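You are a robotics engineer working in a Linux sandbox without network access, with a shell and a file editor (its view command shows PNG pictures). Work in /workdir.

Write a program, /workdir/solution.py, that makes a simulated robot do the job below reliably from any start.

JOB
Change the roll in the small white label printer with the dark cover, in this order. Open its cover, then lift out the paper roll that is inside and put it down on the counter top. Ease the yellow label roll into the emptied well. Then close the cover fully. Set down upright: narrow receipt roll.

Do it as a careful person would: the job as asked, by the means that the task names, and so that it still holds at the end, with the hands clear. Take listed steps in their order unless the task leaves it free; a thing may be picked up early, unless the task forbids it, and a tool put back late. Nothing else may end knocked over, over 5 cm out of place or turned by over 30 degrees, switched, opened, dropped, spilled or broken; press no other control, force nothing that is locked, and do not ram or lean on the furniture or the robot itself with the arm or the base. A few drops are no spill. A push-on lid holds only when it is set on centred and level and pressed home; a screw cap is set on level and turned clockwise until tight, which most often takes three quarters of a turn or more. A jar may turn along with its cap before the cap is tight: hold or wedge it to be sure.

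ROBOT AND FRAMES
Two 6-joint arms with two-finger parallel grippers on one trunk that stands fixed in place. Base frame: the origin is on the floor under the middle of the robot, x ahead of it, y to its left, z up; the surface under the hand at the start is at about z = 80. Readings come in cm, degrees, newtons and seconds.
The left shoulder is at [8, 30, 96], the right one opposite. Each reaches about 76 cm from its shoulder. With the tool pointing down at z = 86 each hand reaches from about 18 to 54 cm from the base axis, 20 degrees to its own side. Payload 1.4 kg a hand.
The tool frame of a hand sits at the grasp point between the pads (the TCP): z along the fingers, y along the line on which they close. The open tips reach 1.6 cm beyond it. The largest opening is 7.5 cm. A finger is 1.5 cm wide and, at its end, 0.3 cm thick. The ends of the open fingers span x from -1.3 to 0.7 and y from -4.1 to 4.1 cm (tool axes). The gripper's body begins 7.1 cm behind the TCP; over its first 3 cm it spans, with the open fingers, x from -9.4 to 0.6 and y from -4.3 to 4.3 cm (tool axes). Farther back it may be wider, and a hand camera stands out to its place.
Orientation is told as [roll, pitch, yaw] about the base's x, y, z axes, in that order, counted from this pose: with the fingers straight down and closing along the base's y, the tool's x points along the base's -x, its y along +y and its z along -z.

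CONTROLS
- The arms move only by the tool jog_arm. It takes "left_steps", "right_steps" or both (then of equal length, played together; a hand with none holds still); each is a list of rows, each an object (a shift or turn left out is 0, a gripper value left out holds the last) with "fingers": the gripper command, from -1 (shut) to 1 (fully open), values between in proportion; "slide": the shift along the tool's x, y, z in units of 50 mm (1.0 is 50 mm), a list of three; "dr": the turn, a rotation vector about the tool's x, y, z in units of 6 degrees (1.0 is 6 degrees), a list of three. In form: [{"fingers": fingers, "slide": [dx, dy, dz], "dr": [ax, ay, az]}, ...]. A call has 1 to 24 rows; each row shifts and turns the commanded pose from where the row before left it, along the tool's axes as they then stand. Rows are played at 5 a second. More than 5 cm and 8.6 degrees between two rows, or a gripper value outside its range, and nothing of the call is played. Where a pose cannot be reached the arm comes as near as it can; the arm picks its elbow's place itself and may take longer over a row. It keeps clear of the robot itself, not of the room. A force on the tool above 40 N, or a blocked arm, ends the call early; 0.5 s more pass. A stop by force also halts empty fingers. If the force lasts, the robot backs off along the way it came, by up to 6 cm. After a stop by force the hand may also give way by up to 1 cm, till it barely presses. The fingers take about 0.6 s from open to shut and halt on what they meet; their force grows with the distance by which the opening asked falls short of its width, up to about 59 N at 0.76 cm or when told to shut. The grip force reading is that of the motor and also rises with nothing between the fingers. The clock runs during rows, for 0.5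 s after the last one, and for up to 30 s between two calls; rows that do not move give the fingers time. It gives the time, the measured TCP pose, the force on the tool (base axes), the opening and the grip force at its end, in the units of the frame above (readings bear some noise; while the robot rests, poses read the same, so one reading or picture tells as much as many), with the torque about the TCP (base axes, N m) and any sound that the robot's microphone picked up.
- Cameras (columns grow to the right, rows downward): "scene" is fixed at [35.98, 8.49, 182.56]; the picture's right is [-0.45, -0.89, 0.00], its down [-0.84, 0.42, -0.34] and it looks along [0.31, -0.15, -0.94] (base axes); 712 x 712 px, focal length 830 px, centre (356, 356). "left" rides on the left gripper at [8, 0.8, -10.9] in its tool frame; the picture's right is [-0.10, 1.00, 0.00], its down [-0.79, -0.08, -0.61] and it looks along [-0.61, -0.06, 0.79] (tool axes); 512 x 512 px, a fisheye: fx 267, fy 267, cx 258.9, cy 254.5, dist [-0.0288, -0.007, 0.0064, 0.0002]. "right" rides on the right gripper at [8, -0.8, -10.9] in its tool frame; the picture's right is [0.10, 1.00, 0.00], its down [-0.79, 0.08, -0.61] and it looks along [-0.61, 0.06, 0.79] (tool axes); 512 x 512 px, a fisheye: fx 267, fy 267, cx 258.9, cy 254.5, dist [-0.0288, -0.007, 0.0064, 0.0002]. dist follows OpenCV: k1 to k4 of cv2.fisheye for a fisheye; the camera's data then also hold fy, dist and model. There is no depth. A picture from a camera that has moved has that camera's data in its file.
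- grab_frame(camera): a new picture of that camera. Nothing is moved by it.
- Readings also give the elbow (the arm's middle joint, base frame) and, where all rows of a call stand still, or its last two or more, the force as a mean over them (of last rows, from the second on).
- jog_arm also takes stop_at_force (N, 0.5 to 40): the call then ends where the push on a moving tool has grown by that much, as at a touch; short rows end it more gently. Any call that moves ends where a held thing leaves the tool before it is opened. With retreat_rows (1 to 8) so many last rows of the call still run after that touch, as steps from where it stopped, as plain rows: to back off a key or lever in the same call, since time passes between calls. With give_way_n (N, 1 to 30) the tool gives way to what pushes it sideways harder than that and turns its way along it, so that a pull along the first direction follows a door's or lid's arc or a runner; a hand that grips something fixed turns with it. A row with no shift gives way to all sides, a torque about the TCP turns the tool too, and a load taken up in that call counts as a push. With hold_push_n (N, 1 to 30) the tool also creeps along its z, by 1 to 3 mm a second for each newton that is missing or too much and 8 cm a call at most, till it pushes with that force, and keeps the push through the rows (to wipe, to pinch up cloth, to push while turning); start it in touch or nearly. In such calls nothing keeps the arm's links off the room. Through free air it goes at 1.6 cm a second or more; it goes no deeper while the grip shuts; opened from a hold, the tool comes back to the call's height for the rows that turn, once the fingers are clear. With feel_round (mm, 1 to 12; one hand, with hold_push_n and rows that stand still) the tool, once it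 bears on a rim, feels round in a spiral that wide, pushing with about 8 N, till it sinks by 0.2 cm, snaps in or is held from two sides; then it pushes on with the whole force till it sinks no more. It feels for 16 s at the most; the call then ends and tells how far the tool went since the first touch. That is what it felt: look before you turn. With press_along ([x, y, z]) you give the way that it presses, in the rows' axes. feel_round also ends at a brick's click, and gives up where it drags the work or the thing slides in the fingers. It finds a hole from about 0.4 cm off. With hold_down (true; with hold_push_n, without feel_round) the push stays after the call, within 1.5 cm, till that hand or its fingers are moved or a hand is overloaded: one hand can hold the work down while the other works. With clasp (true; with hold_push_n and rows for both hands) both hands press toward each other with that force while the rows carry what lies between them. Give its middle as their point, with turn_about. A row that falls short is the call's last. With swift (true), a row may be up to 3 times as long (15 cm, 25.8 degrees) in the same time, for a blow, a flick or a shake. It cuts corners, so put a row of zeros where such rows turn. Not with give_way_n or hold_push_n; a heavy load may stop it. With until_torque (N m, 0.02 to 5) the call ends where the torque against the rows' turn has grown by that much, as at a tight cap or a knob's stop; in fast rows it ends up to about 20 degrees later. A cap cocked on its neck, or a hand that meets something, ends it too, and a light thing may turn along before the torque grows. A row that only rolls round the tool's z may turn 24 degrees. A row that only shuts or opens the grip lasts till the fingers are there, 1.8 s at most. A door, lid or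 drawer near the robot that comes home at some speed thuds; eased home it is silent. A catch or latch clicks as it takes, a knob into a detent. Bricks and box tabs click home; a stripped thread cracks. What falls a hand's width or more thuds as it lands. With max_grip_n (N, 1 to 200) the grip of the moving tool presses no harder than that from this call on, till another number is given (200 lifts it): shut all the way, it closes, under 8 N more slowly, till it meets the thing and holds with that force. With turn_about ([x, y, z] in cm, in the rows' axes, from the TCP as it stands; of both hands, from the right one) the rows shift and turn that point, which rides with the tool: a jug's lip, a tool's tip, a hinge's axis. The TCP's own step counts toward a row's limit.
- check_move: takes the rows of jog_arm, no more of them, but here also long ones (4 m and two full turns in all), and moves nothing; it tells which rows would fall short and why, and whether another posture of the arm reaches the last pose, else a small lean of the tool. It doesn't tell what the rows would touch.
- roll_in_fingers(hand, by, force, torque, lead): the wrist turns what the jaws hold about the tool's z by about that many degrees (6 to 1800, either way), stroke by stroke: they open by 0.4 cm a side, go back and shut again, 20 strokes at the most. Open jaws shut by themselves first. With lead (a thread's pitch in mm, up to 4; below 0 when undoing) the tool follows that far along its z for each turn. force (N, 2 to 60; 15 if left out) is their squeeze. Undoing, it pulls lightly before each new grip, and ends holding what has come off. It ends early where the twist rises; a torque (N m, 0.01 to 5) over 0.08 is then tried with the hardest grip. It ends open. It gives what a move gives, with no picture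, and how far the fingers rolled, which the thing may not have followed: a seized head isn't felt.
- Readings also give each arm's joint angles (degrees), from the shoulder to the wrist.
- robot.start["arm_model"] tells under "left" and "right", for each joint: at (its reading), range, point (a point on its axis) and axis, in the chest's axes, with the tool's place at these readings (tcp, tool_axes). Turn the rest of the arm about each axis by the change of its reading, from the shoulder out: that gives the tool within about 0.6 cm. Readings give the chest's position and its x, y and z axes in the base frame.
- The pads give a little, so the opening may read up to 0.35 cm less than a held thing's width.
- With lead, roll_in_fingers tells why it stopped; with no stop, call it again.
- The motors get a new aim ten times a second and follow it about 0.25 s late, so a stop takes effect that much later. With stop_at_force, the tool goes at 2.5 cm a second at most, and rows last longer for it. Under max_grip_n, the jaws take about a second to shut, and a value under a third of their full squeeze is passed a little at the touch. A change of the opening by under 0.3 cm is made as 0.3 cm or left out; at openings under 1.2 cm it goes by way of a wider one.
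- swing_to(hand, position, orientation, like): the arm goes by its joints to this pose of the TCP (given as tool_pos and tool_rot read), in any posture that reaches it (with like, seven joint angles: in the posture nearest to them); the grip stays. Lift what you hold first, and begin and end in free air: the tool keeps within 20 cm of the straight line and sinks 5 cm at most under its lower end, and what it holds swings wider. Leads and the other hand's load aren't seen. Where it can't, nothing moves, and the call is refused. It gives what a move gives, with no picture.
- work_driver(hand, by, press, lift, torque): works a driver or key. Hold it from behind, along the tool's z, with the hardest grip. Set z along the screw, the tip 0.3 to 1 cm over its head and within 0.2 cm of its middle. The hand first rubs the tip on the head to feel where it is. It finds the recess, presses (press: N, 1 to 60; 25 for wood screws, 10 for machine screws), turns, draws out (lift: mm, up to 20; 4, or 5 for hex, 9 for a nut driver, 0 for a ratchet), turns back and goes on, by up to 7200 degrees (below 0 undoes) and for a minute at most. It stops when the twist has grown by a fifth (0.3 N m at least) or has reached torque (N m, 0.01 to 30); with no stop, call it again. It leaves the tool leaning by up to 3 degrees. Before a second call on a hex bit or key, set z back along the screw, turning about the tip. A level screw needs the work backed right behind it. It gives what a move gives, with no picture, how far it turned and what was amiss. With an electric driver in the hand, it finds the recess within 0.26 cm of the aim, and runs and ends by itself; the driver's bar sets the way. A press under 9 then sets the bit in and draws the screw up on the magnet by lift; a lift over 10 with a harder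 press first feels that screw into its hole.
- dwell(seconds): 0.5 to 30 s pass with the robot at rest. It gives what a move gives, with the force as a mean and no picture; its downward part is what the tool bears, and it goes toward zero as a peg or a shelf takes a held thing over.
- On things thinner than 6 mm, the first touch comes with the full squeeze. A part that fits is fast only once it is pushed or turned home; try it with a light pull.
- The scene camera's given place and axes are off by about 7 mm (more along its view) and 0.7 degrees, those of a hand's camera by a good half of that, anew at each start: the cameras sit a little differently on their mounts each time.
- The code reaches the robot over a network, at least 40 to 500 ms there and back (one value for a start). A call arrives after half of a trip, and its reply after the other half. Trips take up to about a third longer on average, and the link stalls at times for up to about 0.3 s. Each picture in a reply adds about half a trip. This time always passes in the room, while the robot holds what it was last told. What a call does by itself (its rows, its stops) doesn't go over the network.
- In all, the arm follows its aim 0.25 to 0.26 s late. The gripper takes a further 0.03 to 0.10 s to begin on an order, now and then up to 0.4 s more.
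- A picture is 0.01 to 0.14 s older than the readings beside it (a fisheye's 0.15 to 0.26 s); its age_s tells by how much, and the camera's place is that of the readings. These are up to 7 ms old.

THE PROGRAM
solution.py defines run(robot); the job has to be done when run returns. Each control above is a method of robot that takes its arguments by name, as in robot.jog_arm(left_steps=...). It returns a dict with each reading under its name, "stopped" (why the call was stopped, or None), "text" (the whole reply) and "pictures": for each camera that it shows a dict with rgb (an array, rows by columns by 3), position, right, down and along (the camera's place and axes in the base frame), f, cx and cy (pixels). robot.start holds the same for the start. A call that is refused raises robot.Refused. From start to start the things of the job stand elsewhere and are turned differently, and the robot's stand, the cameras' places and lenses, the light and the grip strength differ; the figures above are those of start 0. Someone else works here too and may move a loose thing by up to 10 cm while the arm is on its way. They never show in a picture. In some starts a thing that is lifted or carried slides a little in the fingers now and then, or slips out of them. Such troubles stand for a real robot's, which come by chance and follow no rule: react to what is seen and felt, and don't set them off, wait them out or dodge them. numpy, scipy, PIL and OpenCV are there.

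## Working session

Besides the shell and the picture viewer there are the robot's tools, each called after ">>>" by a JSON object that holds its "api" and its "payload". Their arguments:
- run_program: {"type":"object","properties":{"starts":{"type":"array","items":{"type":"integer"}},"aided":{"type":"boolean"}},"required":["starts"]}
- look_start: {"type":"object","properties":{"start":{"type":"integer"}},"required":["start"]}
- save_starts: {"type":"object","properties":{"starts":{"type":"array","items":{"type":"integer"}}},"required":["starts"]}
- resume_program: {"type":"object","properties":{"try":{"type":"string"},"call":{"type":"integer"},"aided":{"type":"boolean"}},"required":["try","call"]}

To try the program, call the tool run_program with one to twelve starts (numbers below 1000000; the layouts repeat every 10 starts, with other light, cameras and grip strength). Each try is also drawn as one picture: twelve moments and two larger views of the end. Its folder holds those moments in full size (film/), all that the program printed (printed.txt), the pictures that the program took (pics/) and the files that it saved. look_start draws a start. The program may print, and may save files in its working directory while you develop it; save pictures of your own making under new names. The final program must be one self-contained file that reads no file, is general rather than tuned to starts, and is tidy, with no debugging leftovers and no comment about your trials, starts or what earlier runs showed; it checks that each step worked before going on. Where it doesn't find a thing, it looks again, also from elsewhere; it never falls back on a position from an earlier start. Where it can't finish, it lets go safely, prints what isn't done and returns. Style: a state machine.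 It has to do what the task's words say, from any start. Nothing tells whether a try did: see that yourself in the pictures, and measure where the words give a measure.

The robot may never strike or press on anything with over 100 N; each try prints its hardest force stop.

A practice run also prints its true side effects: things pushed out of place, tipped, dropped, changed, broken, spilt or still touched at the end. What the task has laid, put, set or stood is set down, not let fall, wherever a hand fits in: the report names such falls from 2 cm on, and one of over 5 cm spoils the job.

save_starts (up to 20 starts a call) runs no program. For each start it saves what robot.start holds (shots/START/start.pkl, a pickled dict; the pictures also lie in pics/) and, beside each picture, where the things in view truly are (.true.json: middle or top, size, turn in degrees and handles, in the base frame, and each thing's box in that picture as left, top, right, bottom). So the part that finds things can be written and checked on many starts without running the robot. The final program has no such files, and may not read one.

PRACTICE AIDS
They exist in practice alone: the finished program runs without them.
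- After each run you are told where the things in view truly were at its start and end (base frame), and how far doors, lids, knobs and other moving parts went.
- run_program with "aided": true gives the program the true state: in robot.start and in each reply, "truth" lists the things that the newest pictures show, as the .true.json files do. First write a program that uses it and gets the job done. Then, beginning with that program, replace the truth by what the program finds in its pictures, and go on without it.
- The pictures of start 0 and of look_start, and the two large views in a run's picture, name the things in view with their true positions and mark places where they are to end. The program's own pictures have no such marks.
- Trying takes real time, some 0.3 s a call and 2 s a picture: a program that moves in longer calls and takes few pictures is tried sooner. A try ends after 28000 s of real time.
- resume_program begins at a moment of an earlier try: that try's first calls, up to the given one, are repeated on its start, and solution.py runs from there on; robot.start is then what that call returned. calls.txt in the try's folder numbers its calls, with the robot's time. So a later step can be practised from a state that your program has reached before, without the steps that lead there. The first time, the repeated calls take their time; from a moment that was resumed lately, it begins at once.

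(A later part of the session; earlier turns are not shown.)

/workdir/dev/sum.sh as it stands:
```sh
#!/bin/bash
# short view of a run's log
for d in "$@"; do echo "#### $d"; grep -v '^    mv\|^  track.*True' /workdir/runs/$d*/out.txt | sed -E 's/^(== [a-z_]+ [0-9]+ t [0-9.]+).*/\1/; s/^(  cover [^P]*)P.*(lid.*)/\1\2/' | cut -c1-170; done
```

```bash
cd /workdir; sed -n 860,1300p dev/main.py
```

```text
        rise = abs((axes @ self.seat.R)[2, 2])
        height = rise * ROLL_LENGTH / 2 + np.sqrt(max(0.0, 1 - rise ** 2)) * ROLL_RADIUS
        return Frame(foot + height * Z - axes @ self.seat.p, axes)

    def free_spots(self, roll):
        """Places on the bare counter before the printer, the handiest first.

        The arm hides some of the counter, so a patch counts as bare if it looks so now or did at the start."""
        view, other = self.scene(), self.old if roll is self.new else self.new
        if other.frame is not None and not in_well(self.printer, other.frame.p):
            self.spot_roll(other, view, other.frame.p)
        local = corners((-23, -20, -17), np.arange(-14, 27, 2), (-HEIGHT,))
        spots = self.printer(local)
        patches = spots[:, None] + corners(np.linspace(-6, 4, 6), np.linspace(-6, 6, 7), (0,))
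        odd = True
        for view in (view, View(self.robot.start["pictures"]["scene"])):
            tints = sample(np.dstack(view.tints()[:2]), view.project(view.frame.inverse(patches)))
            odd &= np.abs(tints - np.median(tints, axis=(0, 1))).max(-1) > 0.15
        gaps = 99 if other.frame is None else np.linalg.norm((spots - other.frame.p)[:, :2], axis=1)
        cost = np.linalg.norm(local[:, :2] - (-20, 8), axis=1) + 3 * np.maximum(0, 20 - gaps) + 100 * odd.mean(1)
        return spots[np.argsort(cost)]

    # ------------------------------------------------------------ looking

    def scene(self):
        return View(self.robot.grab_frame(camera="scene")["pictures"]["scene"])

    def track(self, view, wide, cover_known):
        """Corrects the hand's pose from the printer's outline; tells whether that was found."""
        arm, tool = self.arm, self.arm.tool
        slopes = view.slopes(GREY)

        def outline(eye):
            return (printer_outline if cover_known else body_outline)(eye, self.cover)

        def place(x):
            return (tool.nudged(x) @ arm.mount).inverse @ self.printer

        fits = [] if wide else [fit_outline(view, slopes, outline, place, (0.5,) * 3 + (1.2,) * 3, (9, 7, 5, 3, 2, 2))]
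        if wide or fits[0][1] < 0.7:
            coarse, seen = view.slopes(GREY, 2.0), place(np.zeros(6))
            for roll, nearer in itertools.product((-4, 0, 4), (-2, 0, 2)) if wide else ((0, 0),):
                start = Frame(seen.p + nearer * unit(seen.p), turn(unit(seen.p) * roll) @ seen.R)
                _, swung = best_shift(view, coarse, outline, start, 66 if wide else 30)
                x = tool.nudge_to(self.printer @ swung.inverse @ arm.mount.inverse)
                fits.append(fit_outline(view, slopes, outline, place, (1.5,) * 3 + (3,) * 3,
                                        (10, 8, 6, 4, 3, 2, 2), x))
        x, share, count = max(fits, key=lambda fit: fit[1] * fit[2])
        if share < 0.6 or count < 35:
            return False
        arm.error = arm.reading.nudge_to(tool.nudged(x))
        view.frame = arm.tool @ arm.mount
        return True

    def look(self, needed=True, wide=False, cover_known=True):
        """Takes a picture with the hand's camera and corrects the hand's pose and the held roll's seat from it."""
        arm = self.arm
        picture = arm.picture()
        view = arm.view(picture)
        if self.held:
            self.check_grip(self.held)
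            self.seat = refit_held_roll(View(picture), self.held, arm.mount, self.seat) or self.seat
            view.hide((arm.mount.inverse @ self.seat)(corners(*[(-ROLL_RADIUS, ROLL_RADIUS)] * 3)))
        found = not wide and self.track(view, False, cover_known)
        if needed and not (found or self.track(view, True, cover_known)):
            raise Setback("the printer is not where it was")
        return view

    def measure_cover(self):
        """Looks at the cover and returns how far it stands open."""
        view = self.look(cover_known=False)
        seen, coarse, fine = view.frame.inverse @ self.printer, view.slopes(GREY, 1.5), view.slopes(GREY)

        def support(angle):
            return best_shift(view, coarse, lambda eye: cover_outline(eye, angle), seen @ cover_frame(angle), 0)[0]

        angle = max(np.arange(COVER_STOP + 1), key=support)
        for _ in range(2):
            x, share, _ = fit_outline(view, fine, lambda eye: cover_outline(eye, angle),
                                      lambda x: seen @ cover_frame(angle + x[0]), (6,), (4, 3, 2))
            angle = float(np.clip(angle + x[0], 0, COVER_STOP))
        if share < 0.35:
            raise Setback("the cover can't be made out")
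        self.cover = angle
        return angle

    def view_cover(self, *via):
        """Measures the cover from an angle that suits any opening."""
        self.arm.travel(*via, self.pose((-10, -7, 11), 48, yaw=24), opening=FULL_OPENING, max_grip_n=200)
        return self.measure_cover()

    def spot_roll(self, roll, view, *hints):
        """Looks for a roll in one picture; tells whether it is there."""
        frame = find_roll(view, roll, self.printer, hints)
        if frame is not None:
            roll.seen_at(frame)
        return frame is not None

    def search_roll(self, roll):
        """Looks for a roll where it was last, and then from more and more places."""
        arm, well = self.arm, self.printer(-3 * Z)
        last = roll.frame.p if roll.frame is not None else well if roll is self.old else self.printer((-22, 0, -9))
        x, y = np.clip(self.printer.inverse(last)[:2], (-30, -20), (-16, 30))
        stands = [self.pose((*place, 6), 15, yaw=arm.bearing(self.printer((*place, 0))))
                  for place in ((x, y), (-26, -18), (-24, 20), (-20, 0))]
        stands.insert(0 if support_level(self.printer, last) > COUNTER_Z else 1, self.pose((-4, 0, 9), self.well_tilt()))
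        hints = (last, well) if self.cover > 45 else (last,)
        for stand in stands:
            arm.travel(self.aloft(arm.tool, 5), stand, opening=FULL_OPENING, max_grip_n=200)
            if self.spot_roll(roll, self.look(needed=False), *hints) or self.spot_roll(roll, self.scene(), *hints):
                return
        raise Setback(f"the {roll.name} is nowhere to be seen")

    def search_printer(self):
        """Finds the printer from above, moving the hand aside and looking with it if need be."""
        start = self.robot.start["pictures"]
        scene = View(start["scene"]) if self.arm is None else self.scene()
        found = find_printer(scene, self.cover)
        if self.arm is None:
            self.arm = Arm(self.robot, "left" if found is not None and found.p[1] > 0 else "right")
            if found is not None:
                self.new.frame = (find_roll(scene, self.new, found)
                                  or find_roll(self.arm.view(start[self.arm.hand]), self.new, found))
            self.arm.travel(self.arm.tool + 8 * Z)
        for yaw in (-25, 15, 45):
            if found is None:
                shoulder = self.arm.chain.points[0]
                yaw *= -np.sign(shoulder[1])
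                point = shoulder * (1, 1, 0) + turn(Z * yaw) @ (34, 0, COUNTER_Z + 26)
                self.arm.travel(self.arm.tool + 2 * Z, Frame(point, aim(35, yaw)), opening=FULL_OPENING)
                found = find_printer(self.scene(), self.cover) or find_printer(self.arm.view(), self.cover)
        if found is None:
            raise Setback("the printer is nowhere to be seen")
        self.printer = found

    # ------------------------------------------------------------ handling a roll

    def note_release(self):
        if self.held:
            self.held.frame, self.held = self.arm.tool @ self.seat, None

    def check_grip(self, roll):
        if not 3.7 < self.arm.width < 4.9:
            self.note_release()
            raise Setback(f"the {roll.name} is not in the fingers")

    def grip(self, roll):
        self.arm.fingers(0, ROLL_GRIP)
        self.check_grip(roll)
        seat = self.arm.tool.inverse @ roll.frame
        core = Y if abs(seat.R[1, 2]) > 0.7 else unit(seat.R[:, 2] * (1, 0, 1))
        self.held, self.seat = roll, Frame(seat.p * (1, 0, 1), turn_onto(core))

    def centre_in_well(self, roll):
        """Draws a roll away from the well's walls, with a corner of the fingertips in its core."""
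        arm, tilt = self.arm, self.well_tilt()

        def on_top(place, lift=0.0):
            return self.pose((*place, ROLL_LENGTH - WELL_DEPTH + lift), tilt, at=TIP_CORNER)

        place = self.printer.inverse(roll.frame.p)[:2]
        beyond = -CORE_PLAY * unit(place)
        arm.fingers(0)
        arm.settle(on_top(place, 1.2), 0.3, point=TIP_CORNER, step=1.0)
        for target in (place, beyond):
            arm.move(on_top(target), forces=[-2 * Z], point=TIP_CORNER, step=0.5)
        arm.move(on_top(beyond / 2, 2.5), step=1.0, rest=False)
        roll.frame = Frame(self.printer(-3 * Z), roll.frame.R)

    def take_from_well(self, roll):
        arm, tilt = self.arm, self.well_tilt()

        def over(z, back=0.0):
            x, y, _ = self.printer.inverse(roll.frame.p)
            return self.pose((np.clip(x + 0.2, -1.5, 1.2) - back, np.clip(y, -0.9, 0.9), z), tilt)

        arm.travel(self.pose((-4, 0, 9), tilt), opening=6.4)
        for pulls in range(3):
            arm.travel(over(5.5, 1.0), opening=6.4)
            if not (self.spot_roll(roll, self.look(), roll.frame.p) and in_well(self.printer, roll.frame.p)):
                raise Setback(f"the {roll.name} is not in the well")
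            if pulls == 2 or np.all(np.abs(self.printer.inverse(roll.frame.p)[:2]) < (1.2, 0.7)):
                break
            self.centre_in_well(roll)
        arm.settle(over(2.8), 0.3, step=1.0)
        arm.move(over(0.8), opening=6.1, step=0.6)
        if arm.miss < 0.7:
            arm.learn_lag()
        arm.move(over(-sink_depth(tilt)), opening=5.3, step=0.6)
        if arm.miss > 1.6:
            raise Setback("the fingers did not get down beside the roll")
        self.grip(roll)
        arm.move(over(4.6), self.pose((-4, 0, 5.6), tilt), step=1.2)

    def take_from_counter(self, roll):
        """Comes down in stages, looking each time whether the roll is still there."""
        arm = self.arm
        for _ in range(4):
            axes, planned = self.plan_grasp(roll), roll.frame
            arm.travel(self.aloft(self.grasp(roll, axes), arm.tool.p[2] - self.printer.p[2]), rest=False)
            for height in (8, 4):
                arm.travel(self.grasp(roll, axes) + height * Z, opening=FULL_OPENING)
                if not self.spot_roll(roll, self.look(needed=False), roll.frame.p):
                    raise Setback(f"the {roll.name} is not where it was")
                turned = abs(roll.frame.R[:, 2] @ planned.R[:, 2]) < 0.97
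                if turned or np.linalg.norm(roll.frame.p - planned.p) > 3:
                    break
            else:
                arm.settle(self.grasp(roll, axes), 0.4, step=1.0)
                self.grip(roll)
                return arm.move(arm.goal + 3 * Z, step=1.2)
            arm.travel(arm.tool + (9 - height) * Z)
        raise Setback(f"the {roll.name} does not stay in its place")

    def set_down(self, goal, opening, doubt):
        """Lowers the held roll until it bears, no higher than doubt above goal, and lets go."""
        arm = self.arm
        arm.move(goal + 1.5 * Z, step=0.8)
        if arm.miss < 0.8:
            arm.learn_lag()
        for depth in np.arange(0.2, 3.5, 0.6):
            before = arm.tool.p[2]
            arm.move(goal + -depth * Z, step=0.4)
            if before - arm.tool.p[2] < 0.25:
                break
        else:
            raise Setback("the roll met no ground")
        if arm.tool.p[2] - goal.p[2] > doubt:
            raise Setback("the roll met something above the ground")
        self.check_grip(self.held)
        self.note_release()
        resting = Frame(arm.tool.p, goal.R)
        arm.fingers(opening)
        return resting

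    # ------------------------------------------------------------ states

    def survey(self):
        """Finds the printer, learns how far the hand is from its readings, and sees how the cover stands."""
        self.search_printer()
        arm = self.arm
        arm.travel(self.aloft(arm.tool), self.pose((-16, -2, 14), 45), opening=FULL_OPENING, max_grip_n=200)
        if not arm.calibrated:
            arm.calibrate(arm.picture())
        self.look(wide=True, cover_known=False)
        self.view_cover()
        return self.next_step()

    def pry_cover(self):
        """Spreads the fingers between the tab and the printer's top, which frees the catch."""
        arm = self.arm

        def tip(x, z):
            return self.pose((x, 0, z), 82, 90, at=TIP)

        arm.travel(self.pose((-16, 0, 8), 70, 90), opening=0)
        self.look()
        arm.travel(tip(-12.5, 2.2))
        self.look()
        arm.settle(tip(-8.7, 1.7), 0.5, step=1.5)
        self.look()
        arm.move(tip(-8.2, 0.9), tip(-6.3, 0.8), step=0.8)
        self.look()
        x, y, z = self.printer.inverse(arm.tool(TIP))
        if not (-7.1 < x < -5.0 and abs(y) < 1.5 and 0 < z < 2.2):
            raise Setback("the fingertips did not get under the tab")
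        arm.move(tip(-6.3, 1.3), opening=1.4, rest=False)
        arm.move(tip(-6.2, 2.6), opening=4.2, step=0.2)
        if self.measure_cover() < 6:
            raise Setback("the catch did not let go")
        return "swing_cover"

    def swing_cover(self):
        """Pushes the tab along its arc from below, with no more force than it takes."""
        arm, back = self.arm, self.printer.R[:, 0]
        spot = np.array([-6.6, 0, TAB[0, 2] - 0.2])

        def under(angle, gap=0.0):
            return self.pose(cover_frame(angle)(spot - gap * Z), 80, 90, at=TIP)

        def reached():
            x, _, z = self.printer.inverse(arm.tool(TIP)) - HINGE
            return np.degrees(np.arctan2(z, -x) - np.arcsin((spot - HINGE)[2] / np.hypot(x, z)))

        start = under(self.cover, 0.7)
        if np.linalg.norm(start.p - arm.tool.p) > 4:
            arm.travel(self.aloft(start + -9 * back), start + -4 * back, opening=0)
            self.look(needed=False)
        arm.fingers(0)
        arm.settle(start, 0.5, point=TIP, step=1.0)
        angle, force = self.cover, 2.5
        for _ in range(24):
            target = min(angle + 8, COVER_OPEN)
            arm.move(under(target), forces=[force * self.printer.R @ cover_frame(target).R[:, 2]], point=TIP, step=0.8)
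            angle = max(angle, reached())
            force = np.clip(force + 0.2 * (target - angle), 0, 12)
            if angle > COVER_OPEN - 1:
                break
        if self.view_cover(under(angle, 2), under(angle) + -12 * back) < COVER_OPEN - 5:
            raise Setback("the cover is not wide open")
        return self.next_step()

    def take_roll(self):
        """Picks up the roll whose turn it is, wherever that is."""
        roll = self.due
        self.search_roll(roll)
        if not in_well(self.printer, roll.frame.p):
            self.take_from_counter(roll)
        else:
            self.take_from_well(roll)
        return "stand_roll" if roll is self.old else "load_roll"

    def stand_roll(self):
        """Stands the held roll on a free spot of the counter."""
        arm, roll = self.arm, self.held
        if self.printer.inverse(arm.tool.p)[0] > -14:
            x, y, _ = self.printer.inverse(arm.tool.p)
            arm.travel(self.aloft(arm.tool), self.aloft(Frame(self.printer((-14, y, 0)), arm.tool.R)))
        feet = self.free_spots(roll)[:12]
        goal = self.plan_placing(feet)
        arm.travel(self.aloft(arm.tool, -1), goal + 7 * Z, goal + 3.5 * Z)
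        self.look(needed=False)
        resting = self.set_down(self.plan_placing(feet), FULL_OPENING, 2.5)
        arm.move(resting + 4 * Z, resting + 9 * Z, step=1.5)
        if not self.spot_roll(roll, self.look(needed=False), roll.frame.p):
            raise Setback(f"the {roll.name} is not where it was put")
        if roll is self.old and roll.upright:
            self.done.add(self.STAND)
        return self.next_step()

    def load_roll(self):
        """Eases the yellow roll down into the middle of the well."""
        arm, tilt = self.arm, self.well_tilt()

        def goal():
            return self.placing(self.printer((0, 0, -WELL_DEPTH)), self.printer.R @ aim(tilt))

        def askew():
            return abs((goal() @ self.seat).R[2, 2]) < 0.92 or self.printer.inverse(goal().p)[2] < -2.6

        self.look(needed=False)
        if askew():
            return "stand_roll"
        arm.travel(self.aloft(arm.tool, 3), self.pose((-14, 0, 6), tilt), self.pose((-4, 0, 7.5), tilt))
        self.look()
        arm.settle(goal() + 6.2 * Z, 0.4, step=1.5)
        self.look(needed=False)
        if askew():
            return "stand_roll"
        arm.settle(goal() + 5.4 * Z, 0.4, step=1.0)
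        resting = self.set_down(goal(), 5.3, 1.6)
        arm.move(resting + 3.5 * Z, opening=6.2, step=0.8, rest=False)
        arm.move(resting + 6 * Z, self.pose((-4, 0, 9), tilt))
        if not (self.spot_roll(self.new, self.look(), self.new.frame.p) and in_well(self.printer, self.new.frame.p)):
            raise Setback("the yellow roll is not in the well")
        self.done.add(self.LOAD)
        self.view_cover()
        return self.next_step()

    def draw_cover(self):
        """Rests the fingers on the tab and draws the cover down along its arc, pressing harder on each try."""
        arm, start = self.arm, self.cover
        contact = np.array([FINGER_EDGE, 0, -0.2])

        def on_tab(angle, lift=0.0):
            point = cover_frame(angle)((TAB[0, 0] + 0.1, -1, TAB[1, 2] - 0.2))
            goal = self.pose(point + lift * Z, np.interp(angle, (15, 60), (50, 62)), at=contact)
            return arm.within_reach(goal, contact)

        over = on_tab(start, 2.5)
        arm.travel(over + -10 * self.printer.R[:, 0], opening=0)
        arm.settle(over, 0.6, 1, step=1.5)
        press = np.interp(tilt_of(over), (62, 88), (3.4, 6.0)) * (1 + 0.3 * (self.visits["draw_cover"] - 1))
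        angles = np.linspace(start, 3, int(start / 5) + 2)
        forces = np.outer([0, *np.interp(angles, (25, 50, 70), (1.0, 0.55 * press, press))], -Z)
        arm.move(on_tab(start), *map(on_tab, angles), forces=forces, point=contact, step=0.8)
        if self.view_cover(on_tab(3, 4)) > 8:
            raise Setback("the cover did not follow the fingers")
        return self.next_step()

    def latch_cover(self):
        """Presses on the tab, a little harder with each stroke, until the catch clicks."""
        arm = self.arm
        above = arm.within_reach(self.pose((-6.0, 0, TAB[1, 2] + 3.9), 32, at=TIP_CORNER), TIP_CORNER)
        goal, push = above + -3.5 * Z, 0.25 * self.printer.R[:, 0] - Z
        arm.travel(above, opening=0)
        self.look(needed=False)
        arm.heard = ""
        for force in range(8, 30, 3):
            arm.settle(goal + 1.0 * Z, 0.5, 1, step=0.6)
            arm.move(goal, forces=[3 * push], point=TIP_CORNER, step=0.7)
            if np.linalg.norm(arm.tool(TIP_CORNER) - goal(TIP_CORNER)) > 1.6:
                raise Setback("the fingertips are not on the tab")
            arm.move(*[goal] * 4, forces=np.outer((force, force, force, 3), push), point=TIP_CORNER, rest=False)
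            if "click" in arm.heard:
                break
        arm.move(goal, above, step=1.5, rest=False)
        if self.view_cover() > COVER_AJAR:
            raise Setback("the cover is still ajar")
        return self.next_step()

    def check(self):
        """Makes sure that the old roll still stands, and takes the hand away."""
        self.done.add(self.SHUT)
        self.done.discard(self.STAND)
        self.search_roll(self.old)
        if not self.old.upright:
            return "take_roll"
        self.done.add(self.STAND)
        self.arm.travel(self.aloft(self.arm.tool, 9))
        return "finished"

    def recover(self):
        """Backs the hand out of whatever it was doing."""
        arm = self.arm
        if self.held:
            self.check_grip(self.held)
        elif 0.5 < arm.width < 5.5:
            arm.fingers(arm.width + 0.8)
        if self.printer is None:
            return "survey"
        if abs(arm.tool.R[2, 1]) > 0.7:
            arm.travel(arm.tool + -7 * self.printer.R[:, 0], step=1.5)
        arm.travel(self.aloft(arm.tool + 2 * Z, 6 if self.held else 8), step=1.5)
        return "survey" if self.held is None else "stand_roll" if self.held is self.old else "load_roll"

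    def give_up(self):
        """Puts down what the hand holds and takes the hand away."""
        if self.held:
            self.stand_roll()
        self.arm.travel(self.arm.tool + 3 * Z, opening=FULL_OPENING, max_grip_n=200)
        return "finished"


def run(robot):
    Job(robot).run()
```

```bash
cd /workdir; cat dev/wrap.py; sed -n '/== load_roll 139/,/== recover 159/p' runs/031_start62/out.txt | cut -c1-220; dev/sum.sh 031_start62
```

```text
# ---- development recorder
import pickle as _pk, time as _time, sys as _sys
_run = run
_OUT = open('out.txt', 'w')
np.set_printoptions(precision=2, suppress=True, linewidth=200, formatter={'float': lambda v: '%.1f' % v})
def _log(*a): _OUT.write(' '.join(map(str, a)) + '\n'); _OUT.flush()
_print = print
def print(*a):
    if not str(a[0]).startswith('  '): _print(*a)
    _log('PRINT', *a)
_DROPS = 0
_st = {}
def _inject(s, k):
    j = _J[0]
    if 'rng' not in _st: _st['rng'] = np.random.default_rng(int(s.start['pictures']['scene']['rgb'].sum()) + int(_time.time()))
    if j.held is None: _st['left'] = None
    elif _st.get(j.held.name, 0) < _DROPS:
        if _st.get('left') is None: _st['left'] = int(_st['rng'].integers(*((7, 22) if j.held is j.old else (5, 22))))
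        rows = k['right_steps']
        moving = sum(np.abs(r.get('slide', 0)).max() > 0 for r in rows)
        if _st['left'] < moving:
            i = _st['left']; rows = [dict(r) for r in rows[:i + 2]]; rows[i]['fingers'] = 0.6
            _st[j.held.name] = _st.get(j.held.name, 0) + 1; _st['left'] = None
            r = dict(s.r.jog_arm(right_steps=rows)); p0 = j.arm.reply
            j.arm.reply = r; _log('DROP', j.held.name, j.printer.inverse(j.arm.tool.p)); c = j.arm.reading
            r = dict(s.r.jog_arm(right_steps=[{'fingers': -0.2}] + [{'slide': [0, 0, 0]}] * 2)); r['stopped'] = 'injected drop'
            return r
        _st['left'] -= moving
    return s.r.jog_arm(**k)
_RESUME = ''
_START, _OLD = None, []
if _RESUME:
    _START, _OLD = _pk.load(open('/workdir/runs/%s/rec.pkl' % _RESUME.split(':')[0], 'rb')); _OLD = _OLD[:int(_RESUME.split(':')[1])]
class _Rec:
    def __init__(s, robot): s.r = robot; s.start = _START or robot.start; s.Refused = robot.Refused; s.calls = []; s.truth = {}; s.note(s.start)
    def note(s, r):
        for t in r.get('truth', []): s.truth[t['name']] = t
    def __getattr__(s, n):
        def f(**k):
            if len(s.calls) < len(_OLD):
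                n0, k0, r = _OLD[len(s.calls)]; assert n0 == n, (len(s.calls), n0, n)
            else: r = _inject(s, k) if n == 'jog_arm' else getattr(s.r, n)(**k)
            s.note(r)
            s.calls.append((n, k, {a: ([t for t in b if 'roll' in t['name'] or t['name'].startswith('label printer')] if a == 'truth' else b) for a, b in r.items()}))
            if n == 'jog_arm':
                ex = [l for l in r['text'].split('\n') if not l.startswith(('left', 'right_', 'right joints', 'chest', 'clock'))]
                if ex: _log('   !', len(s.calls), ex)
            return r
        return f
def _tr(j):
    T = j.robot.truth; o = []
    for n, k in (('label printer', 'P'), ('narrow receipt roll', 'W'), ('yellow label roll', 'Y')):
        if n in T: o.append('%s%s/%s' % (k, T[n]['centre'], T[n]['yaw'] + 90 if k == 'P' else T[n].get('tilt')))
    if 'label printer lid' in T: o.append('lid %s' % T['label printer lid']['now'])
    return ' '.join(o).replace(', ', ',')
_J = []
def _hook(cls, name, after):
    f = getattr(cls, name)
    def g(s, *a, **k):
        r = f(s, *a, **k); after(s, r, a, k); return r
    setattr(cls, name, g)
def _before(name):
    f = getattr(Job, name)
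    def g(s, *a): _log('==', name, len(s.robot.calls), 't', s.arm.reply['clock'] if s.arm else 0, _tr(s)); return f(s, *a)
    setattr(Job, name, g)
for _n in ('survey pry_cover swing_cover take_roll stand_roll load_roll draw_cover latch_cover check recover give_up').split():
    if hasattr(Job, _n): _before(_n)
_fit = fit_outline; _last = []
def fit_outline(*a, **k):
    r = _fit(*a, **k); _last.append(r); return r
def _best():
    b = max(_last, key=lambda f: f[1]) if _last else (0, 0, 0); _last.clear(); return '%.2f/%d' % b[1:]
_hook(Job, 'track', lambda s, r, a, k: _log('  track', len(s.robot.calls), r, _best(), s.arm.error))
_hook(Job, 'measure_cover', lambda s, r, a, k: _log('  cover', round(r, 1), _best(), _tr(s)))
_hook(Job, 'spot_roll', lambda s, r, a, k: _log('  spot', len(s.robot.calls), a[0].name, 'scene' if a[1].dist is None else 'hand', r, _best(), *((s.printer.inverse(a[0].frame.p), 'up' if a[0].upright else 'LYING %d' % heading(a[0].frame.R[:, 2])) if r else ()), _rel(s, a[0])))
def _rel(j, roll):
    T = j.robot.truth; n = 'narrow receipt roll' if roll is j.old else 'yellow label roll'
    if n not in T or 'label printer' not in T: return ''
    P = Frame(np.array(T['label printer']['centre']) + [0, 0, 5.5], turn(Z * (T['label printer']['yaw'] + 90))) @ Frame((0, 4.45, 0))
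    return 'true %s tilt %s' % (P.inverse(T[n]['centre']), T[n].get('tilt'))
def _pl(s, r, a, k):
    j = _J[0]
    if j.printer is not None:
        _log('    mv', len(j.robot.calls), 'tcp', j.printer.inverse(s.tool.p), 'tilt %.0f' % tilt_of(s.tool), 'miss', s.goal.p - s.tool.p, 'dev', s.reading.p - s.command.p, 'lag', s.lag[:3], 'w', s.width, 'F', np.round(s.reply[s.hand + '_wrist_force']).astype(int), _rel(j, j.held) if j.held else '')
_hook(Arm, 'play', _pl)
_rf = refit_held_roll
def refit_held_roll(view, roll, mount, seat):
    r = _rf(view, roll, mount, seat); j = _J[0]; d = lambda f: '%s %.0f' % (f.p, np.degrees(np.arctan2(f.R[0, 2], f.R[2, 2])) % 180)
    _log('  seat', len(j.robot.calls), d(seat), '->', r and d(r), _best(), r and j.printer.inverse(j.arm.tool(r.p)), _rel(j, roll)); return r
_FLIP = 0
def _flip(j, r, a, k):
    if _FLIP and not _st.get('flipped'): _st['flipped'] = 1; j.seat = j.seat @ Frame(R=turn(X * 180))
_hook(Job, 'grip', _flip)
_CORNER = 0
_tfw = Job.take_from_well
def _take_from_well(j, roll):
    if _CORNER and not _st.get('cornered'):
        _st['cornered'] = 1
        rng = np.random.default_rng(int(j.robot.start['pictures']['scene']['rgb'].sum()))
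        arm, tilt = j.arm, j.well_tilt()
        on_top = lambda place, lift=0.0: j.pose((*place, ROLL_LENGTH - WELL_DEPTH + lift), tilt, at=TIP_CORNER)
        place = j.printer.inverse(roll.frame.p)[:2]
        to = 1.3 * np.array([(2.3, 2.3), (-2.3, 2.3), (2.3, -2.3), (-2.3, -2.3), (0, 2.3), (0, -2.3), (2.3, 0), (-2.3, 0)])[rng.integers(8)]
        _log('CORNER', to)
        arm.travel(j.pose((-4, 0, 9), tilt), opening=0); arm.travel(on_top(place, 4)); j.look()
        arm.settle(on_top(place, 1.2), 0.3, point=TIP_CORNER, step=1.0)
        arm.move(on_top(place), on_top(to), forces=[-2 * Z] * 2, point=TIP_CORNER, step=0.5)
        arm.move(on_top(to, 2.5), step=1.0, rest=0)
        arm.travel(j.pose((-4, 0, 9), tilt), opening=7.5)
        j.spot_roll(roll, j.look(), roll.frame.p)
    return _tfw(j, roll)
Job.take_from_well = _take_from_well
_hook(Job, 'centre_in_well', lambda s, r, a, k: _log('  centred', _rel(s, a[0])))
_hook(Job, 'choose', lambda s, r, a, k: _log('  choose', s.printer.inverse(r.p), 'tilt %.0f yaw %.0f' % (np.degrees(np.arctan2(-r.R[2, 0], -r.R[2, 2])), heading(r.R[:, 1]) - 90)))
_hook(Job, '__init__', lambda s, r, a, k: _J.append(s))
def run(robot):
    rec = _Rec(robot); t = _time.process_time()
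    try: _run(rec)
    finally:
        _log('END', _tr(_J[0]), 'cpu %.0f' % (_time.process_time() - t), 'calls', len(rec.calls))
        _pk.dump((rec.start, rec.calls), open('rec.pkl', 'wb'))
== load_roll 139 t 221.5 P[72.0,-15.0,85.5]/0.0 W[55.4,-0.1,82.2]/0 Y[51.9,-18.4,84.7]/90 lid 83.5
  seat 140 [0.2 0.0 -0.1] 64 -> [0.2 0.0 0.1] 69 0.78/36 [-20.0 -8.0 -6.3] true [-20.1 -7.8 -6.3] tilt 90
  track 140 True 0.94/65 [1.0 0.5 0.1 -1.0 1.4 -0.9]
    mv 142 tcp [-4.2 0.2 6.6] tilt 55 miss [0.2 -0.2 0.9] dev [-0.2 0.3 -0.3] lag [0.0 0.0 0.0] w 4.03 F [-10  -4  -5] true [-4.6 0.5 5.5] tilt 10
  seat 143 [0.2 0.0 0.1] 69 -> None 0.70/32 None true [-4.6 0.5 5.5] tilt 10
  track 143 True 0.85/120 [0.8 0.7 -0.8 0.1 1.9 -0.8]
    mv 144 tcp [0.1 0.5 3.2] tilt 59 miss [-0.1 -0.5 0.8] dev [-0.2 0.6 -0.7] lag [0.0 0.0 0.0] w 4.03 F [-11  -3  -2] true [-0.2 0.6 2.9] tilt 5
    mv 145 tcp [-0.3 -0.1 2.8] tilt 59 miss [0.3 0.0 1.3] dev [-0.4 0.5 -2.6] lag [-0.1 -0.4 0.7] w 4.03 F [10  4  0] true [-0.5 0.1 2.3] tilt 6
    mv 146 tcp [0.1 0.0 4.6] tilt 60 miss [-0.0 -0.0 -0.5] dev [-0.2 0.4 -2.0] lag [0.2 -0.3 1.7] w 4.03 F [-4 -1 -2] true [-0.2 0.1 4.1] tilt 4
  seat 147 [0.2 0.0 0.1] 69 -> None 0.72/33 None true [-0.2 0.1 4.1] tilt 4
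  track 147 True 0.76/74 [0.9 0.7 -1.1 0.3 2.6 -0.8]
    mv 148 tcp [0.1 0.0 4.7] tilt 59 miss [-0.0 -0.0 -1.5] dev [-0.1 0.4 0.3] lag [0.2 -0.3 1.7] w 4.03 F [-5 -1  0] true [-0.3 -0.0 4.6] tilt 4
    mv 149 tcp [0.1 -0.0 2.6] tilt 58 miss [-0.1 0.0 0.7] dev [-0.2 0.3 -0.5] lag [0.2 -0.4 0.5] w 4.03 F [-5 -2 -1] true [-0.3 -0.0 2.5] tilt 6
    mv 150 tcp [-0.1 -0.1 4.4] tilt 58 miss [0.1 0.1 -1.1] dev [-0.1 0.2 -0.7] lag [0.1 -0.3 1.1] w 4.03 F [-4 -2 -2] true [-0.5 -0.1 4.2] tilt 5
    mv 151 tcp [-0.2 -0.1 -0.8] tilt 56 miss [0.2 0.0 0.2] dev [-0.4 0.2 -0.6] lag [0.1 -0.3 1.1] w 4.03 F [-8 -3 -2] true [-0.4 -0.0 -0.8] tilt 8
    mv 152 tcp [0.1 -0.1 -1.7] tilt 56 miss [-0.0 0.0 -0.6] dev [-0.3 0.3 0.1] lag [0.3 -0.3 1.3] w 4.03 F [-5 -2  1] true [-0.2 -0.0 -1.7] tilt 7
    mv 153 tcp [0.2 -0.0 -2.2] tilt 56 miss [-0.1 0.0 -0.8] dev [-0.1 0.3 0.2] lag [0.3 -0.3 1.3] w 4.03 F [-1  0  1] true [-0.1 -0.0 -2.1] tilt 7
    mv 154 tcp [0.5 0.1 -2.6] tilt 57 miss [-0.4 -0.1 -1.0] dev [0.2 0.4 0.4] lag [0.3 -0.3 1.3] w 4.03 F [1 1 2] true [0.2 0.1 -2.5] tilt 6
    mv 155 tcp [0.6 0.1 -2.6] tilt 58 miss [-0.6 -0.1 -1.5] dev [0.3 0.4 1.0] lag [0.3 -0.3 1.3] w 4.03 F [1 1 2] true [0.4 0.1 -2.6] tilt 6
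    mv 156 tcp [0.6 0.0 -2.6] tilt 58 miss [-0.6 -0.0 -1.5] dev [0.3 0.3 1.0] lag [0.3 -0.3 1.3] w 4.45 F [0 1 2] 
    mv 157 tcp [0.4 0.2 -2.5] tilt 55 miss [0.2 -0.0 3.4] dev [-0.3 0.3 -4.1] lag [0.3 -0.3 1.3] w 4.45 F [ 9  3 -8] 
    mv 158 tcp [-3.7 0.5 2.0] tilt 49 miss [-0.3 -0.5 7.0] dev [0.2 0.8 -8.9] lag [0.3 -0.3 1.3] w 4.46 F [  0  -3 -18] 
  track 159 False 0.24/34 [0.9 0.7 -1.1 0.3 2.6 -0.8]
  track 159 False 0.49/32 [0.9 0.7 -1.1 0.3 2.6 -0.8]
PRINT load_roll: the printer is not where it was
== recover 159 t 257.0 P[68.3,-14.8,90.2]/3.0 W[55.4,-0.1,82.2]/0 Y[68.3,-10.2,92.9]/2 lid 83.7
#### 031_start62
== survey 0 t 0
  cover 0.2 0.61/35 lid -0.0
== pry_cover 5 t 9.3
  cover 11.7 0.69/38 lid 11.5
== swing_cover 16 t 24.0
  cover 83.2 0.57/40 lid 83.5
== take_roll 32 t 51.3
  spot 34 old roll hand True 1.00/32 [0.1 0.0 -2.7] up true [0.0 -0.0 -2.8] tilt 0
  spot 37 old roll hand True 1.00/32 [0.0 0.0 -2.7] up true [0.0 -0.0 -2.8] tilt 0
DROP old roll [-4.2 -0.3 4.8]
PRINT take_roll: the move was cut short (injected drop)
== recover 42 t 71.3
PRINT recover: the old roll is not in the fingers
== recover 42 t 71.3
== survey 44 t 74.3
  cover 83.4 0.57/40 lid 83.5
== take_roll 52 t 89.3
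  spot 54 old roll hand True 1.00/14 [-1.5 -0.6 -2.7] up true [-1.6 -0.6 -2.8] tilt 0
  spot 57 old roll hand True 1.00/28 [-1.6 -0.6 -2.7] up true [-1.6 -0.6 -2.8] tilt 0
  centred true [-0.1 -0.1 -2.8] tilt 0
  spot 65 old roll hand True 1.00/32 [0.0 -0.2 -2.7] up true [-0.1 -0.1 -2.8] tilt 0
== stand_roll 72 t 123.5
  spot 74 yellow roll scene True 0.90/54 [-29.3 -5.6 -8.8] up true [-29.2 -5.8 -8.8] tilt 0
  choose [-16.6 10.3 -7.9] tilt 54 yaw 31
  seat 77 [1.0 -0.0 0.1] 56 -> None 0.55/23 None true [-16.7 10.0 -4.5] tilt 2
  choose [-16.6 10.3 -7.9] tilt 54 yaw 31
  spot 84 old roll hand True 0.75/45 [-16.5 10.5 -8.7] up true [-16.6 10.5 -8.8] tilt 0
== take_roll 84 t 138.7
  spot 86 yellow roll hand True 0.77/46 [-28.9 -5.8 -9.0] up true [-29.2 -5.8 -8.8] tilt 0
  choose [-28.8 -5.8 -7.5] tilt 54 yaw 21
  spot 90 yellow roll hand True 0.77/46 [-28.9 -5.8 -9.0] up true [-29.2 -5.8 -8.8] tilt 0
  spot 92 yellow roll hand True 0.87/52 [-28.9 -5.7 -9.0] up true [-29.2 -5.8 -8.8] tilt 0
== load_roll 96 t 157.6
  seat 97 [1.2 -0.0 0.8] 53 -> [1.2 -0.0 0.8] 51 0.83/38 [-29.1 -5.8 -6.3] true [-29.4 -5.8 -6.1] tilt 1
DROP yellow roll [-16.2 -0.6 6.2]
PRINT load_roll: the move was cut short (injected drop)
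== recover 98 t 163.3
PRINT recover: the yellow roll is not in the fingers
== recover 98 t 163.3
== survey 100 t 166.3
  cover 83.4 0.60/42 lid 83.5
== take_roll 105 t 172.1
  spot 107 yellow roll hand True 0.98/59 [-15.4 -0.0 -9.0] LYING 21 true [-15.5 -0.0 -9.0] tilt 90
  choose [-15.4 -0.0 -8.7] tilt 40 yaw 21
  spot 111 yellow roll hand True 0.77/46 [-15.3 -0.1 -9.0] LYING 21 true [-15.5 -0.0 -9.0] tilt 90
  spot 113 yellow roll hand True 0.73/44 [-15.3 -0.1 -9.0] LYING 21 true [-15.5 -0.0 -9.0] tilt 90
== load_roll 116 t 187.9
  seat 117 [0.0 -0.0 -0.1] 130 -> None 0.72/43 None true [-15.9 -0.2 -6.5] tilt 92
== stand_roll 117 t 187.9
  spot 118 old roll scene True 0.77/46 [-16.6 10.8 -8.8] up true [-16.6 10.5 -8.8] tilt 0
  choose [-20.0 -7.9 -8.8] tilt 40 yaw -255
  seat 121 [0.0 -0.0 -0.1] 130 -> None 0.57/17 None true [-20.3 -7.6 -5.0] tilt 91
  choose [-20.0 -7.9 -8.8] tilt 40 yaw -255
  spot 128 yellow roll hand True 0.80/48 [-20.1 -7.8 -9.0] LYING 104 true [-20.0 -7.8 -9.0] tilt 90
== take_roll 128 t 202.2
  spot 130 yellow roll hand True 0.98/41 [-20.0 -7.7 -8.8] LYING 104 true [-20.0 -7.8 -9.0] tilt 90
  choose [-20.0 -7.7 -8.5] tilt -26 yaw -255
  spot 134 yellow roll hand True 0.95/40 [-20.0 -7.7 -8.8] LYING 104 true [-20.0 -7.8 -9.0] tilt 90
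  spot 136 yellow roll hand True 0.98/41 [-20.0 -7.8 -8.8] LYING 105 true [-20.0 -7.8 -9.0] tilt 90
== load_roll 139 t 221.5
  seat 140 [0.2 0.0 -0.1] 64 -> [0.2 0.0 0.1] 69 0.78/36 [-20.0 -8.0 -6.3] true [-20.1 -7.8 -6.3] tilt 90
  seat 143 [0.2 0.0 0.1] 69 -> None 0.70/32 None true [-4.6 0.5 5.5] tilt 10
  seat 147 [0.2 0.0 0.1] 69 -> None 0.72/33 None true [-0.2 0.1 4.1] tilt 4
  track 159 False 0.24/34 [0.9 0.7 -1.1 0.3 2.6 -0.8]
  track 159 False 0.49/32 [0.9 0.7 -1.1 0.3 2.6 -0.8]
PRINT load_roll: the printer is not where it was
== recover 159 t 257.0
== survey 161 t 265.4
  cover 72.5 0.56/40 lid 73.1
== swing_cover 166 t 272.6
  cover 83.3 0.58/40 lid 83.4
== take_roll 174 t 289.3
  spot 176 yellow roll hand True 0.81/34 [-0.2 -0.6 -2.8] up true [-0.4 -0.6 -2.8] tilt 0
  spot 179 yellow roll hand True 0.76/29 [-0.3 -0.7 -2.7] up true [-0.4 -0.6 -2.8] tilt 0
== load_roll 186 t 309.7
  seat 187 [1.3 -0.0 0.3] 51 -> [1.3 -0.0 0.3] 51 0.83/35 [-5.2 -0.3 2.8] true [-5.0 -0.3 2.8] tilt 3
  seat 189 [1.3 -0.0 0.3] 51 -> [1.2 -0.0 0.3] 51 0.88/37 [-4.7 -0.0 6.1] true [-4.7 0.3 6.1] tilt 1
  seat 191 [1.2 -0.0 0.3] 51 -> [1.2 -0.0 0.3] 51 0.90/38 [0.4 0.1 3.7] true [0.3 -0.3 3.4] tilt 5
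  spot 200 yellow roll hand True 0.89/39 [0.7 -0.3 -2.8] up true [0.5 -0.3 -2.8] tilt 0
  cover 83.4 0.61/42 lid 83.4
== draw_cover 202 t 331.9
  cover 2.7 0.55/30 lid 2.4
== latch_cover 210 t 354.1
   ! 228 ['heard: click']
  cover 0.3 0.54/30 lid -0.0
== check 231 t 393.8
  spot 233 old roll hand True 0.82/49 [-12.3 12.4 -8.8] up true [-12.4 12.3 -8.8] tilt 0
PRINT The roll is changed and the cover is shut.
END P[70.8,-14.2,85.5]/11.0 W[55.4,-0.1,82.2]/0 Y[68.7,-7.6,88.2]/0 lid -0.0 cpu 18 calls 234
```

```bash
cd /workdir; dev/sum.sh 031_start44; dev/sum.sh 031_start40 | head -90; cat dev/rep.py; ls dev
```

```text
#### 031_start44
== survey 0 t 0
  cover 0.5 0.74/42 lid -0.0
== pry_cover 5 t 9.7
  cover 11.3 0.60/33 lid 11.5
== swing_cover 16 t 28.1
  cover 83.6 0.66/46 lid 83.8
== take_roll 31 t 57.7
  spot 33 old roll hand True 0.92/36 [0.2 0.0 -2.7] up true [0.0 -0.0 -2.8] tilt 0
  spot 36 old roll hand True 0.97/36 [0.0 0.0 -2.7] up true [0.0 -0.0 -2.8] tilt 0
== stand_roll 41 t 79.5
  spot 43 yellow roll scene True 0.95/57 [-18.8 5.6 -8.7] up true [-19.0 5.8 -8.8] tilt 0
  choose [-19.9 26.1 -7.6] tilt 50 yaw 48
DROP old roll [-15.1 3.8 5.0]
PRINT stand_roll: the move was cut short (injected drop)
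== recover 45 t 87.8
PRINT recover: the old roll is not in the fingers
== recover 45 t 87.8
== survey 47 t 91.5
  cover 83.7 0.63/44 lid 83.8
== take_roll 52 t 99.0
  spot 54 old roll hand True 0.88/53 [-17.4 -0.3 -8.8] up true [-17.4 -0.2 -8.8] tilt 0
PRINT take_roll: there is no room for the hand at the old roll
== recover 54 t 102.7
== survey 55 t 105.5
  cover 83.6 0.60/42 lid 83.8
== take_roll 62 t 120.4
  spot 64 old roll hand True 0.92/55 [-17.4 -0.2 -8.8] up true [-17.4 -0.2 -8.8] tilt 0
PRINT take_roll: there is no room for the hand at the old roll
== recover 64 t 124.0
== survey 65 t 126.8
  cover 83.7 0.64/45 lid 83.8
== take_roll 72 t 141.1
  spot 74 old roll hand True 0.90/54 [-17.4 -0.2 -8.8] up true [-17.4 -0.2 -8.8] tilt 0
PRINT take_roll: there is no room for the hand at the old roll
== recover 74 t 144.6
== survey 75 t 147.3
  cover 83.6 0.61/43 lid 83.8
== take_roll 82 t 161.7
  spot 84 old roll hand True 0.93/56 [-17.4 -0.2 -8.8] up true [-17.4 -0.2 -8.8] tilt 0
PRINT take_roll: there is no room for the hand at the old roll
== recover 84 t 165.3
== survey 85 t 168.1
  cover 83.8 0.66/46 lid 83.8
== take_roll 92 t 182.3
  spot 94 old roll hand True 0.87/52 [-17.4 -0.2 -8.8] up true [-17.4 -0.2 -8.8] tilt 0
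PRINT take_roll: there is no room for the hand at the old roll
== recover 94 t 186.0
== survey 95 t 188.8
  cover 83.7 0.63/44 lid 83.8
== take_roll 102 t 203.0
  spot 104 old roll hand True 0.90/54 [-17.4 -0.2 -8.8] up true [-17.4 -0.2 -8.8] tilt 0
PRINT take_roll: there is no room for the hand at the old roll
== recover 104 t 206.6
== survey 105 t 209.3
  cover 83.8 0.70/49 lid 83.8
== take_roll 112 t 223.5
  spot 114 old roll hand True 0.90/54 [-17.4 -0.2 -8.8] up true [-17.4 -0.2 -8.8] tilt 0
PRINT take_roll: there is no room for the hand at the old roll
== recover 114 t 227.0
== survey 115 t 229.8
  cover 83.6 0.60/42 lid 83.8
== give_up 122 t 243.9
PRINT Not done: stand the old roll on the counter; put the yellow roll into the well; close the cover
END P[62.0,-20.0,85.5]/0.0 W[44.6,-15.8,82.2]/0 Y[43.0,-9.8,82.2]/0 lid 83.8 cpu 19 calls 123
#### 031_start40
== survey 0 t 0
  cover 0.3 0.52/29 lid -0.0
== pry_cover 5 t 8.9
  cover 11.1 0.75/41 lid 11.2
== swing_cover 16 t 23.4
  cover 83.6 0.54/38 lid 83.6
== take_roll 31 t 48.6
  spot 33 old roll hand True 1.00/16 [0.2 0.0 -2.8] up true [0.0 -0.0 -2.8] tilt 0
  spot 36 old roll hand True 0.90/36 [0.0 0.0 -2.7] up true [0.0 -0.0 -2.8] tilt 0
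== stand_roll 41 t 65.7
  spot 43 yellow roll scene False 0.41/19 true [-28.6 -7.6 -8.8] tilt 0
  choose [-16.9 10.0 -7.8] tilt 50 yaw 29
DROP old roll [-15.9 6.7 1.6]
PRINT stand_roll: the move was cut short (injected drop)
== recover 45 t 72.7
PRINT recover: the old roll is not in the fingers
== recover 45 t 72.7
== survey 47 t 76.3
  cover 83.5 0.73/51 lid 83.5
== take_roll 52 t 82.4
  spot 54 old roll hand True 0.85/39 [-19.5 0.9 -9.0] LYING -148 true [-19.5 0.9 -9.0] tilt 90
  choose [-19.5 0.9 -8.7] tilt 25 yaw 32
  spot 58 old roll hand True 1.00/60 [-19.4 1.0 -9.0] LYING -148 true [-19.5 0.9 -9.0] tilt 90
  spot 60 old roll hand True 0.95/57 [-19.3 0.9 -9.0] LYING -148 true [-19.5 0.9 -9.0] tilt 90
== stand_roll 65 t 101.7
  spot 66 yellow roll scene False 0.21/9 true [-28.6 -7.6 -8.8] tilt 0
  choose [-20.0 10.1 -8.6] tilt 26 yaw -239
  seat 69 [0.1 -0.0 0.1] 115 -> None 0.70/42 None true [-20.1 9.2 -6.3] tilt 93
  track 69 False 0.00/0 [1.6 1.0 -0.2 0.3 1.3 -1.9]
  choose [-20.0 10.1 -8.6] tilt 26 yaw -239
  track 76 False 0.71/10 [1.6 1.0 -0.2 0.3 1.3 -1.9]
  spot 76 old roll hand True 1.00/60 [-19.8 10.1 -9.0] LYING -59 true [-20.1 9.5 -9.0] tilt 90
== take_roll 76 t 115.6
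  spot 78 old roll hand True 0.98/41 [-20.2 9.5 -8.8] LYING -58 true [-20.1 9.5 -9.0] tilt 90
  choose [-20.2 9.5 -8.5] tilt 25 yaw -59
  spot 82 old roll hand True 1.00/60 [-20.2 9.4 -8.8] LYING -58 true [-20.1 9.5 -9.0] tilt 90
  spot 84 old roll hand True 0.93/56 [-20.2 9.4 -8.9] LYING -58 true [-20.1 9.5 -9.0] tilt 90
== stand_roll 88 t 136.6
  spot 89 yellow roll scene True 0.85/51 [-28.4 -7.6 -8.8] up true [-28.6 -7.6 -8.8] tilt 0
  choose [-17.0 10.0 -8.6] tilt 26 yaw -256
  seat 93 [0.1 0.0 0.2] 115 -> None 0.63/38 None true [-17.7 10.2 -6.7] tilt 89
  track 93 False 0.86/18 [1.8 0.6 0.1 -0.7 0.1 -1.5]
  choose [-17.0 10.0 -8.6] tilt 26 yaw -256
  track 100 False 0.89/24 [1.8 0.6 0.1 -0.7 0.1 -1.5]
  spot 100 old roll hand True 0.92/55 [-17.0 10.3 -8.8] LYING 104 true [-17.7 10.2 -9.0] tilt 90
== take_roll 100 t 152.9
  spot 102 old roll hand True 0.98/45 [-17.7 10.2 -9.0] LYING 105 true [-17.7 10.2 -9.0] tilt 90
  choose [-17.7 10.2 -8.7] tilt 25 yaw -255
  track 106 False 0.88/22 [1.5 0.6 -0.0 -0.2 1.5 -1.9]
  spot 106 old roll hand True 0.90/54 [-17.6 10.4 -8.9] LYING 104 true [-17.7 10.2 -9.0] tilt 90
  track 108 False 0.86/18 [1.5 0.6 -0.0 -0.2 1.5 -1.9]
  spot 108 old roll hand True 0.90/54 [-17.7 10.4 -8.9] LYING 104 true [-17.7 10.2 -9.0] tilt 90
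== stand_roll 111 t 173.0
  spot 112 yellow roll scene True 0.85/51 [-28.4 -7.6 -8.8] up true [-28.6 -7.6 -8.8] tilt 0
  choose [-20.1 10.2 -9.0] tilt 26 yaw -239
   ! 114 ['stopped in row 5 (right hand): the held thing left the tool; the commanded pose is now the measured one']
PRINT stand_roll: the move was cut short (stopped in row 5 (right hand): the held thing left the tool; the commanded pose is now the measured one)
== recover 114 t 176.0
PRINT recover: the old roll is not in the fingers
== recover 114 t 176.0
== survey 116 t 180.3
  cover 83.4 0.61/43 lid 83.5
== take_roll 121 t 188.2
  spot 123 old roll hand True 0.96/44 [-19.1 10.6 -8.9] LYING 111 true [-19.0 10.5 -9.0] tilt 90
  choose [-19.1 10.6 -8.6] tilt 25 yaw -248
  track 127 False 0.85/17 [1.4 0.6 0.0 -0.3 1.2 -1.8]
  spot 127 old roll hand True 1.00/60 [-19.0 10.9 -8.9] LYING 112 true [-19.0 10.5 -9.0] tilt 90
  track 129 False 0.79/11 [1.4 0.6 0.0 -0.3 1.2 -1.8]
  spot 129 old roll hand True 0.97/58 [-19.1 10.9 -8.9] LYING 112 true [-19.0 10.5 -9.0] tilt 90
== stand_roll 133 t 208.3
  spot 134 yellow roll scene True 0.85/51 [-28.4 -7.5 -8.8] up true [-28.6 -7.6 -8.8] tilt 0
  choose [-17.0 10.0 -8.7] tilt 24 yaw -61
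  seat 138 [0.0 -0.0 0.0] 115 -> None 0.63/38 None true [-16.7 10.2 -5.1] tilt 89
  track 138 False 0.00/0 [1.4 0.6 0.0 -0.3 1.2 -1.8]
  choose [-17.0 10.0 -8.7] tilt 24 yaw -61
  spot 146 old roll hand True 1.00/60 [-16.6 10.2 -8.9] LYING -59 true [-16.6 10.2 -9.0] tilt 90
== take_roll 146 t 227.2
  spot 148 old roll hand True 0.98/41 [-16.6 10.3 -8.9] LYING -59 true [-16.6 10.2 -9.0] tilt 90
  choose [-16.6 10.3 -8.6] tilt 25 yaw 30
  spot 152 old roll hand True 0.90/38 [-16.6 10.3 -8.9] LYING -59 true [-16.6 10.2 -9.0] tilt 90
  spot 154 old roll hand True 0.88/37 [-16.5 10.3 -8.9] LYING -59 true [-16.6 10.2 -9.0] tilt 90
== stand_roll 159 t 247.3
  spot 160 yellow roll scene True 0.85/51 [-28.4 -7.5 -8.8] up true [-28.6 -7.6 -8.8] tilt 0
  choose [-16.5 10.3 -8.1] tilt 30 yaw 29
  seat 163 [0.9 0.0 0.3] 90 -> None 0.64/27 None true [-16.8 10.2 -5.2] tilt 90
  choose [-16.5 10.3 -8.1] tilt 30 yaw 29
  spot 170 old roll hand True 0.93/39 [-17.1 10.1 -8.9] LYING 118 true [-17.0 10.1 -9.0] tilt 90
== take_roll 170 t 258.9
  spot 172 old roll hand True 1.00/42 [-17.1 10.1 -8.8] LYING 118 true [-17.0 10.1 -9.0] tilt 90
import os; os.environ['OMP_NUM_THREADS']=os.environ['OPENBLAS_NUM_THREADS']='1'
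import pickle,sys,glob,main
from main import *
cv2.setNumThreads(1)
np.set_printoptions(precision=1,suppress=True,linewidth=220)
def replay(run,scene=False):
    "yields (call no, job, picture, truth, ok) with the job's pose tracked"
    st,calls=pickle.load(open(glob.glob(f'../runs/{run}*/rec.pkl')[0],'rb'))
    R=type('R',(),{'start':st});j=Job(R);j.printer=find_printer(View(st['pictures']['scene']),0)
    j.arm=a=Arm(R,'right');T={t['name']:t for t in st.get('truth',[])};first=True
    for i,(n,k,r) in enumerate(calls):
        for t in r.get('truth',[]):T[t['name']]=t
        if n=='jog_arm':a.reply=r
        elif n=='grab_frame' and k['camera']=='right':
            pic=r['pictures']['right'];j.cover=T['label printer lid']['now'] if T else 0
            a.picture=lambda:pic
            ok=j.track(a.view(),first,True);first=False
            yield i+1,j,pic,T,ok
        elif n=='grab_frame' and scene: yield i+1,j,r['pictures']['scene'],T,None
def paint(view,edges,img=None,col=(0,255,0)):
    S=2
    if img is None: img=cv2.resize((255*(view.rgb/255)**.6).astype('u1'),None,fx=S,fy=S,interpolation=cv2.INTER_CUBIC)
    for p in view.project(edges[:,0]): cv2.circle(img,tuple(((p+.5)*S).astype(int)),1,col,-1)
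    return img
def rel(T,n):
    P=Frame(np.array(T['label printer']['centre'])+[0,0,5.5],turn(Z*(T['label printer']['yaw']+90)))@Frame((0,4.45,0))
    return P.inverse(T[n]['centre'])
ba.py
base.py
cam.py
common.py
data.py
e1.py
e2.py
e3.py
e4.py
e5.py
e6.py
fing.py
fit.py
fr.py
geo.py
kin.py
main.py
mk.sh
mont.py
mounts.pkl
par.pkl
pm.py
rep.py
stiff.py
sum.sh
t1.py
t10.py
t11.py
t12.py
t13.py
t14.py
t15.py
t16.py
t17.py
t18.py
t2.py
t3.py
t4.py
t5.py
t6.py
t7.py
t8.py
t9.py
wrap.py
x_latch.py
```

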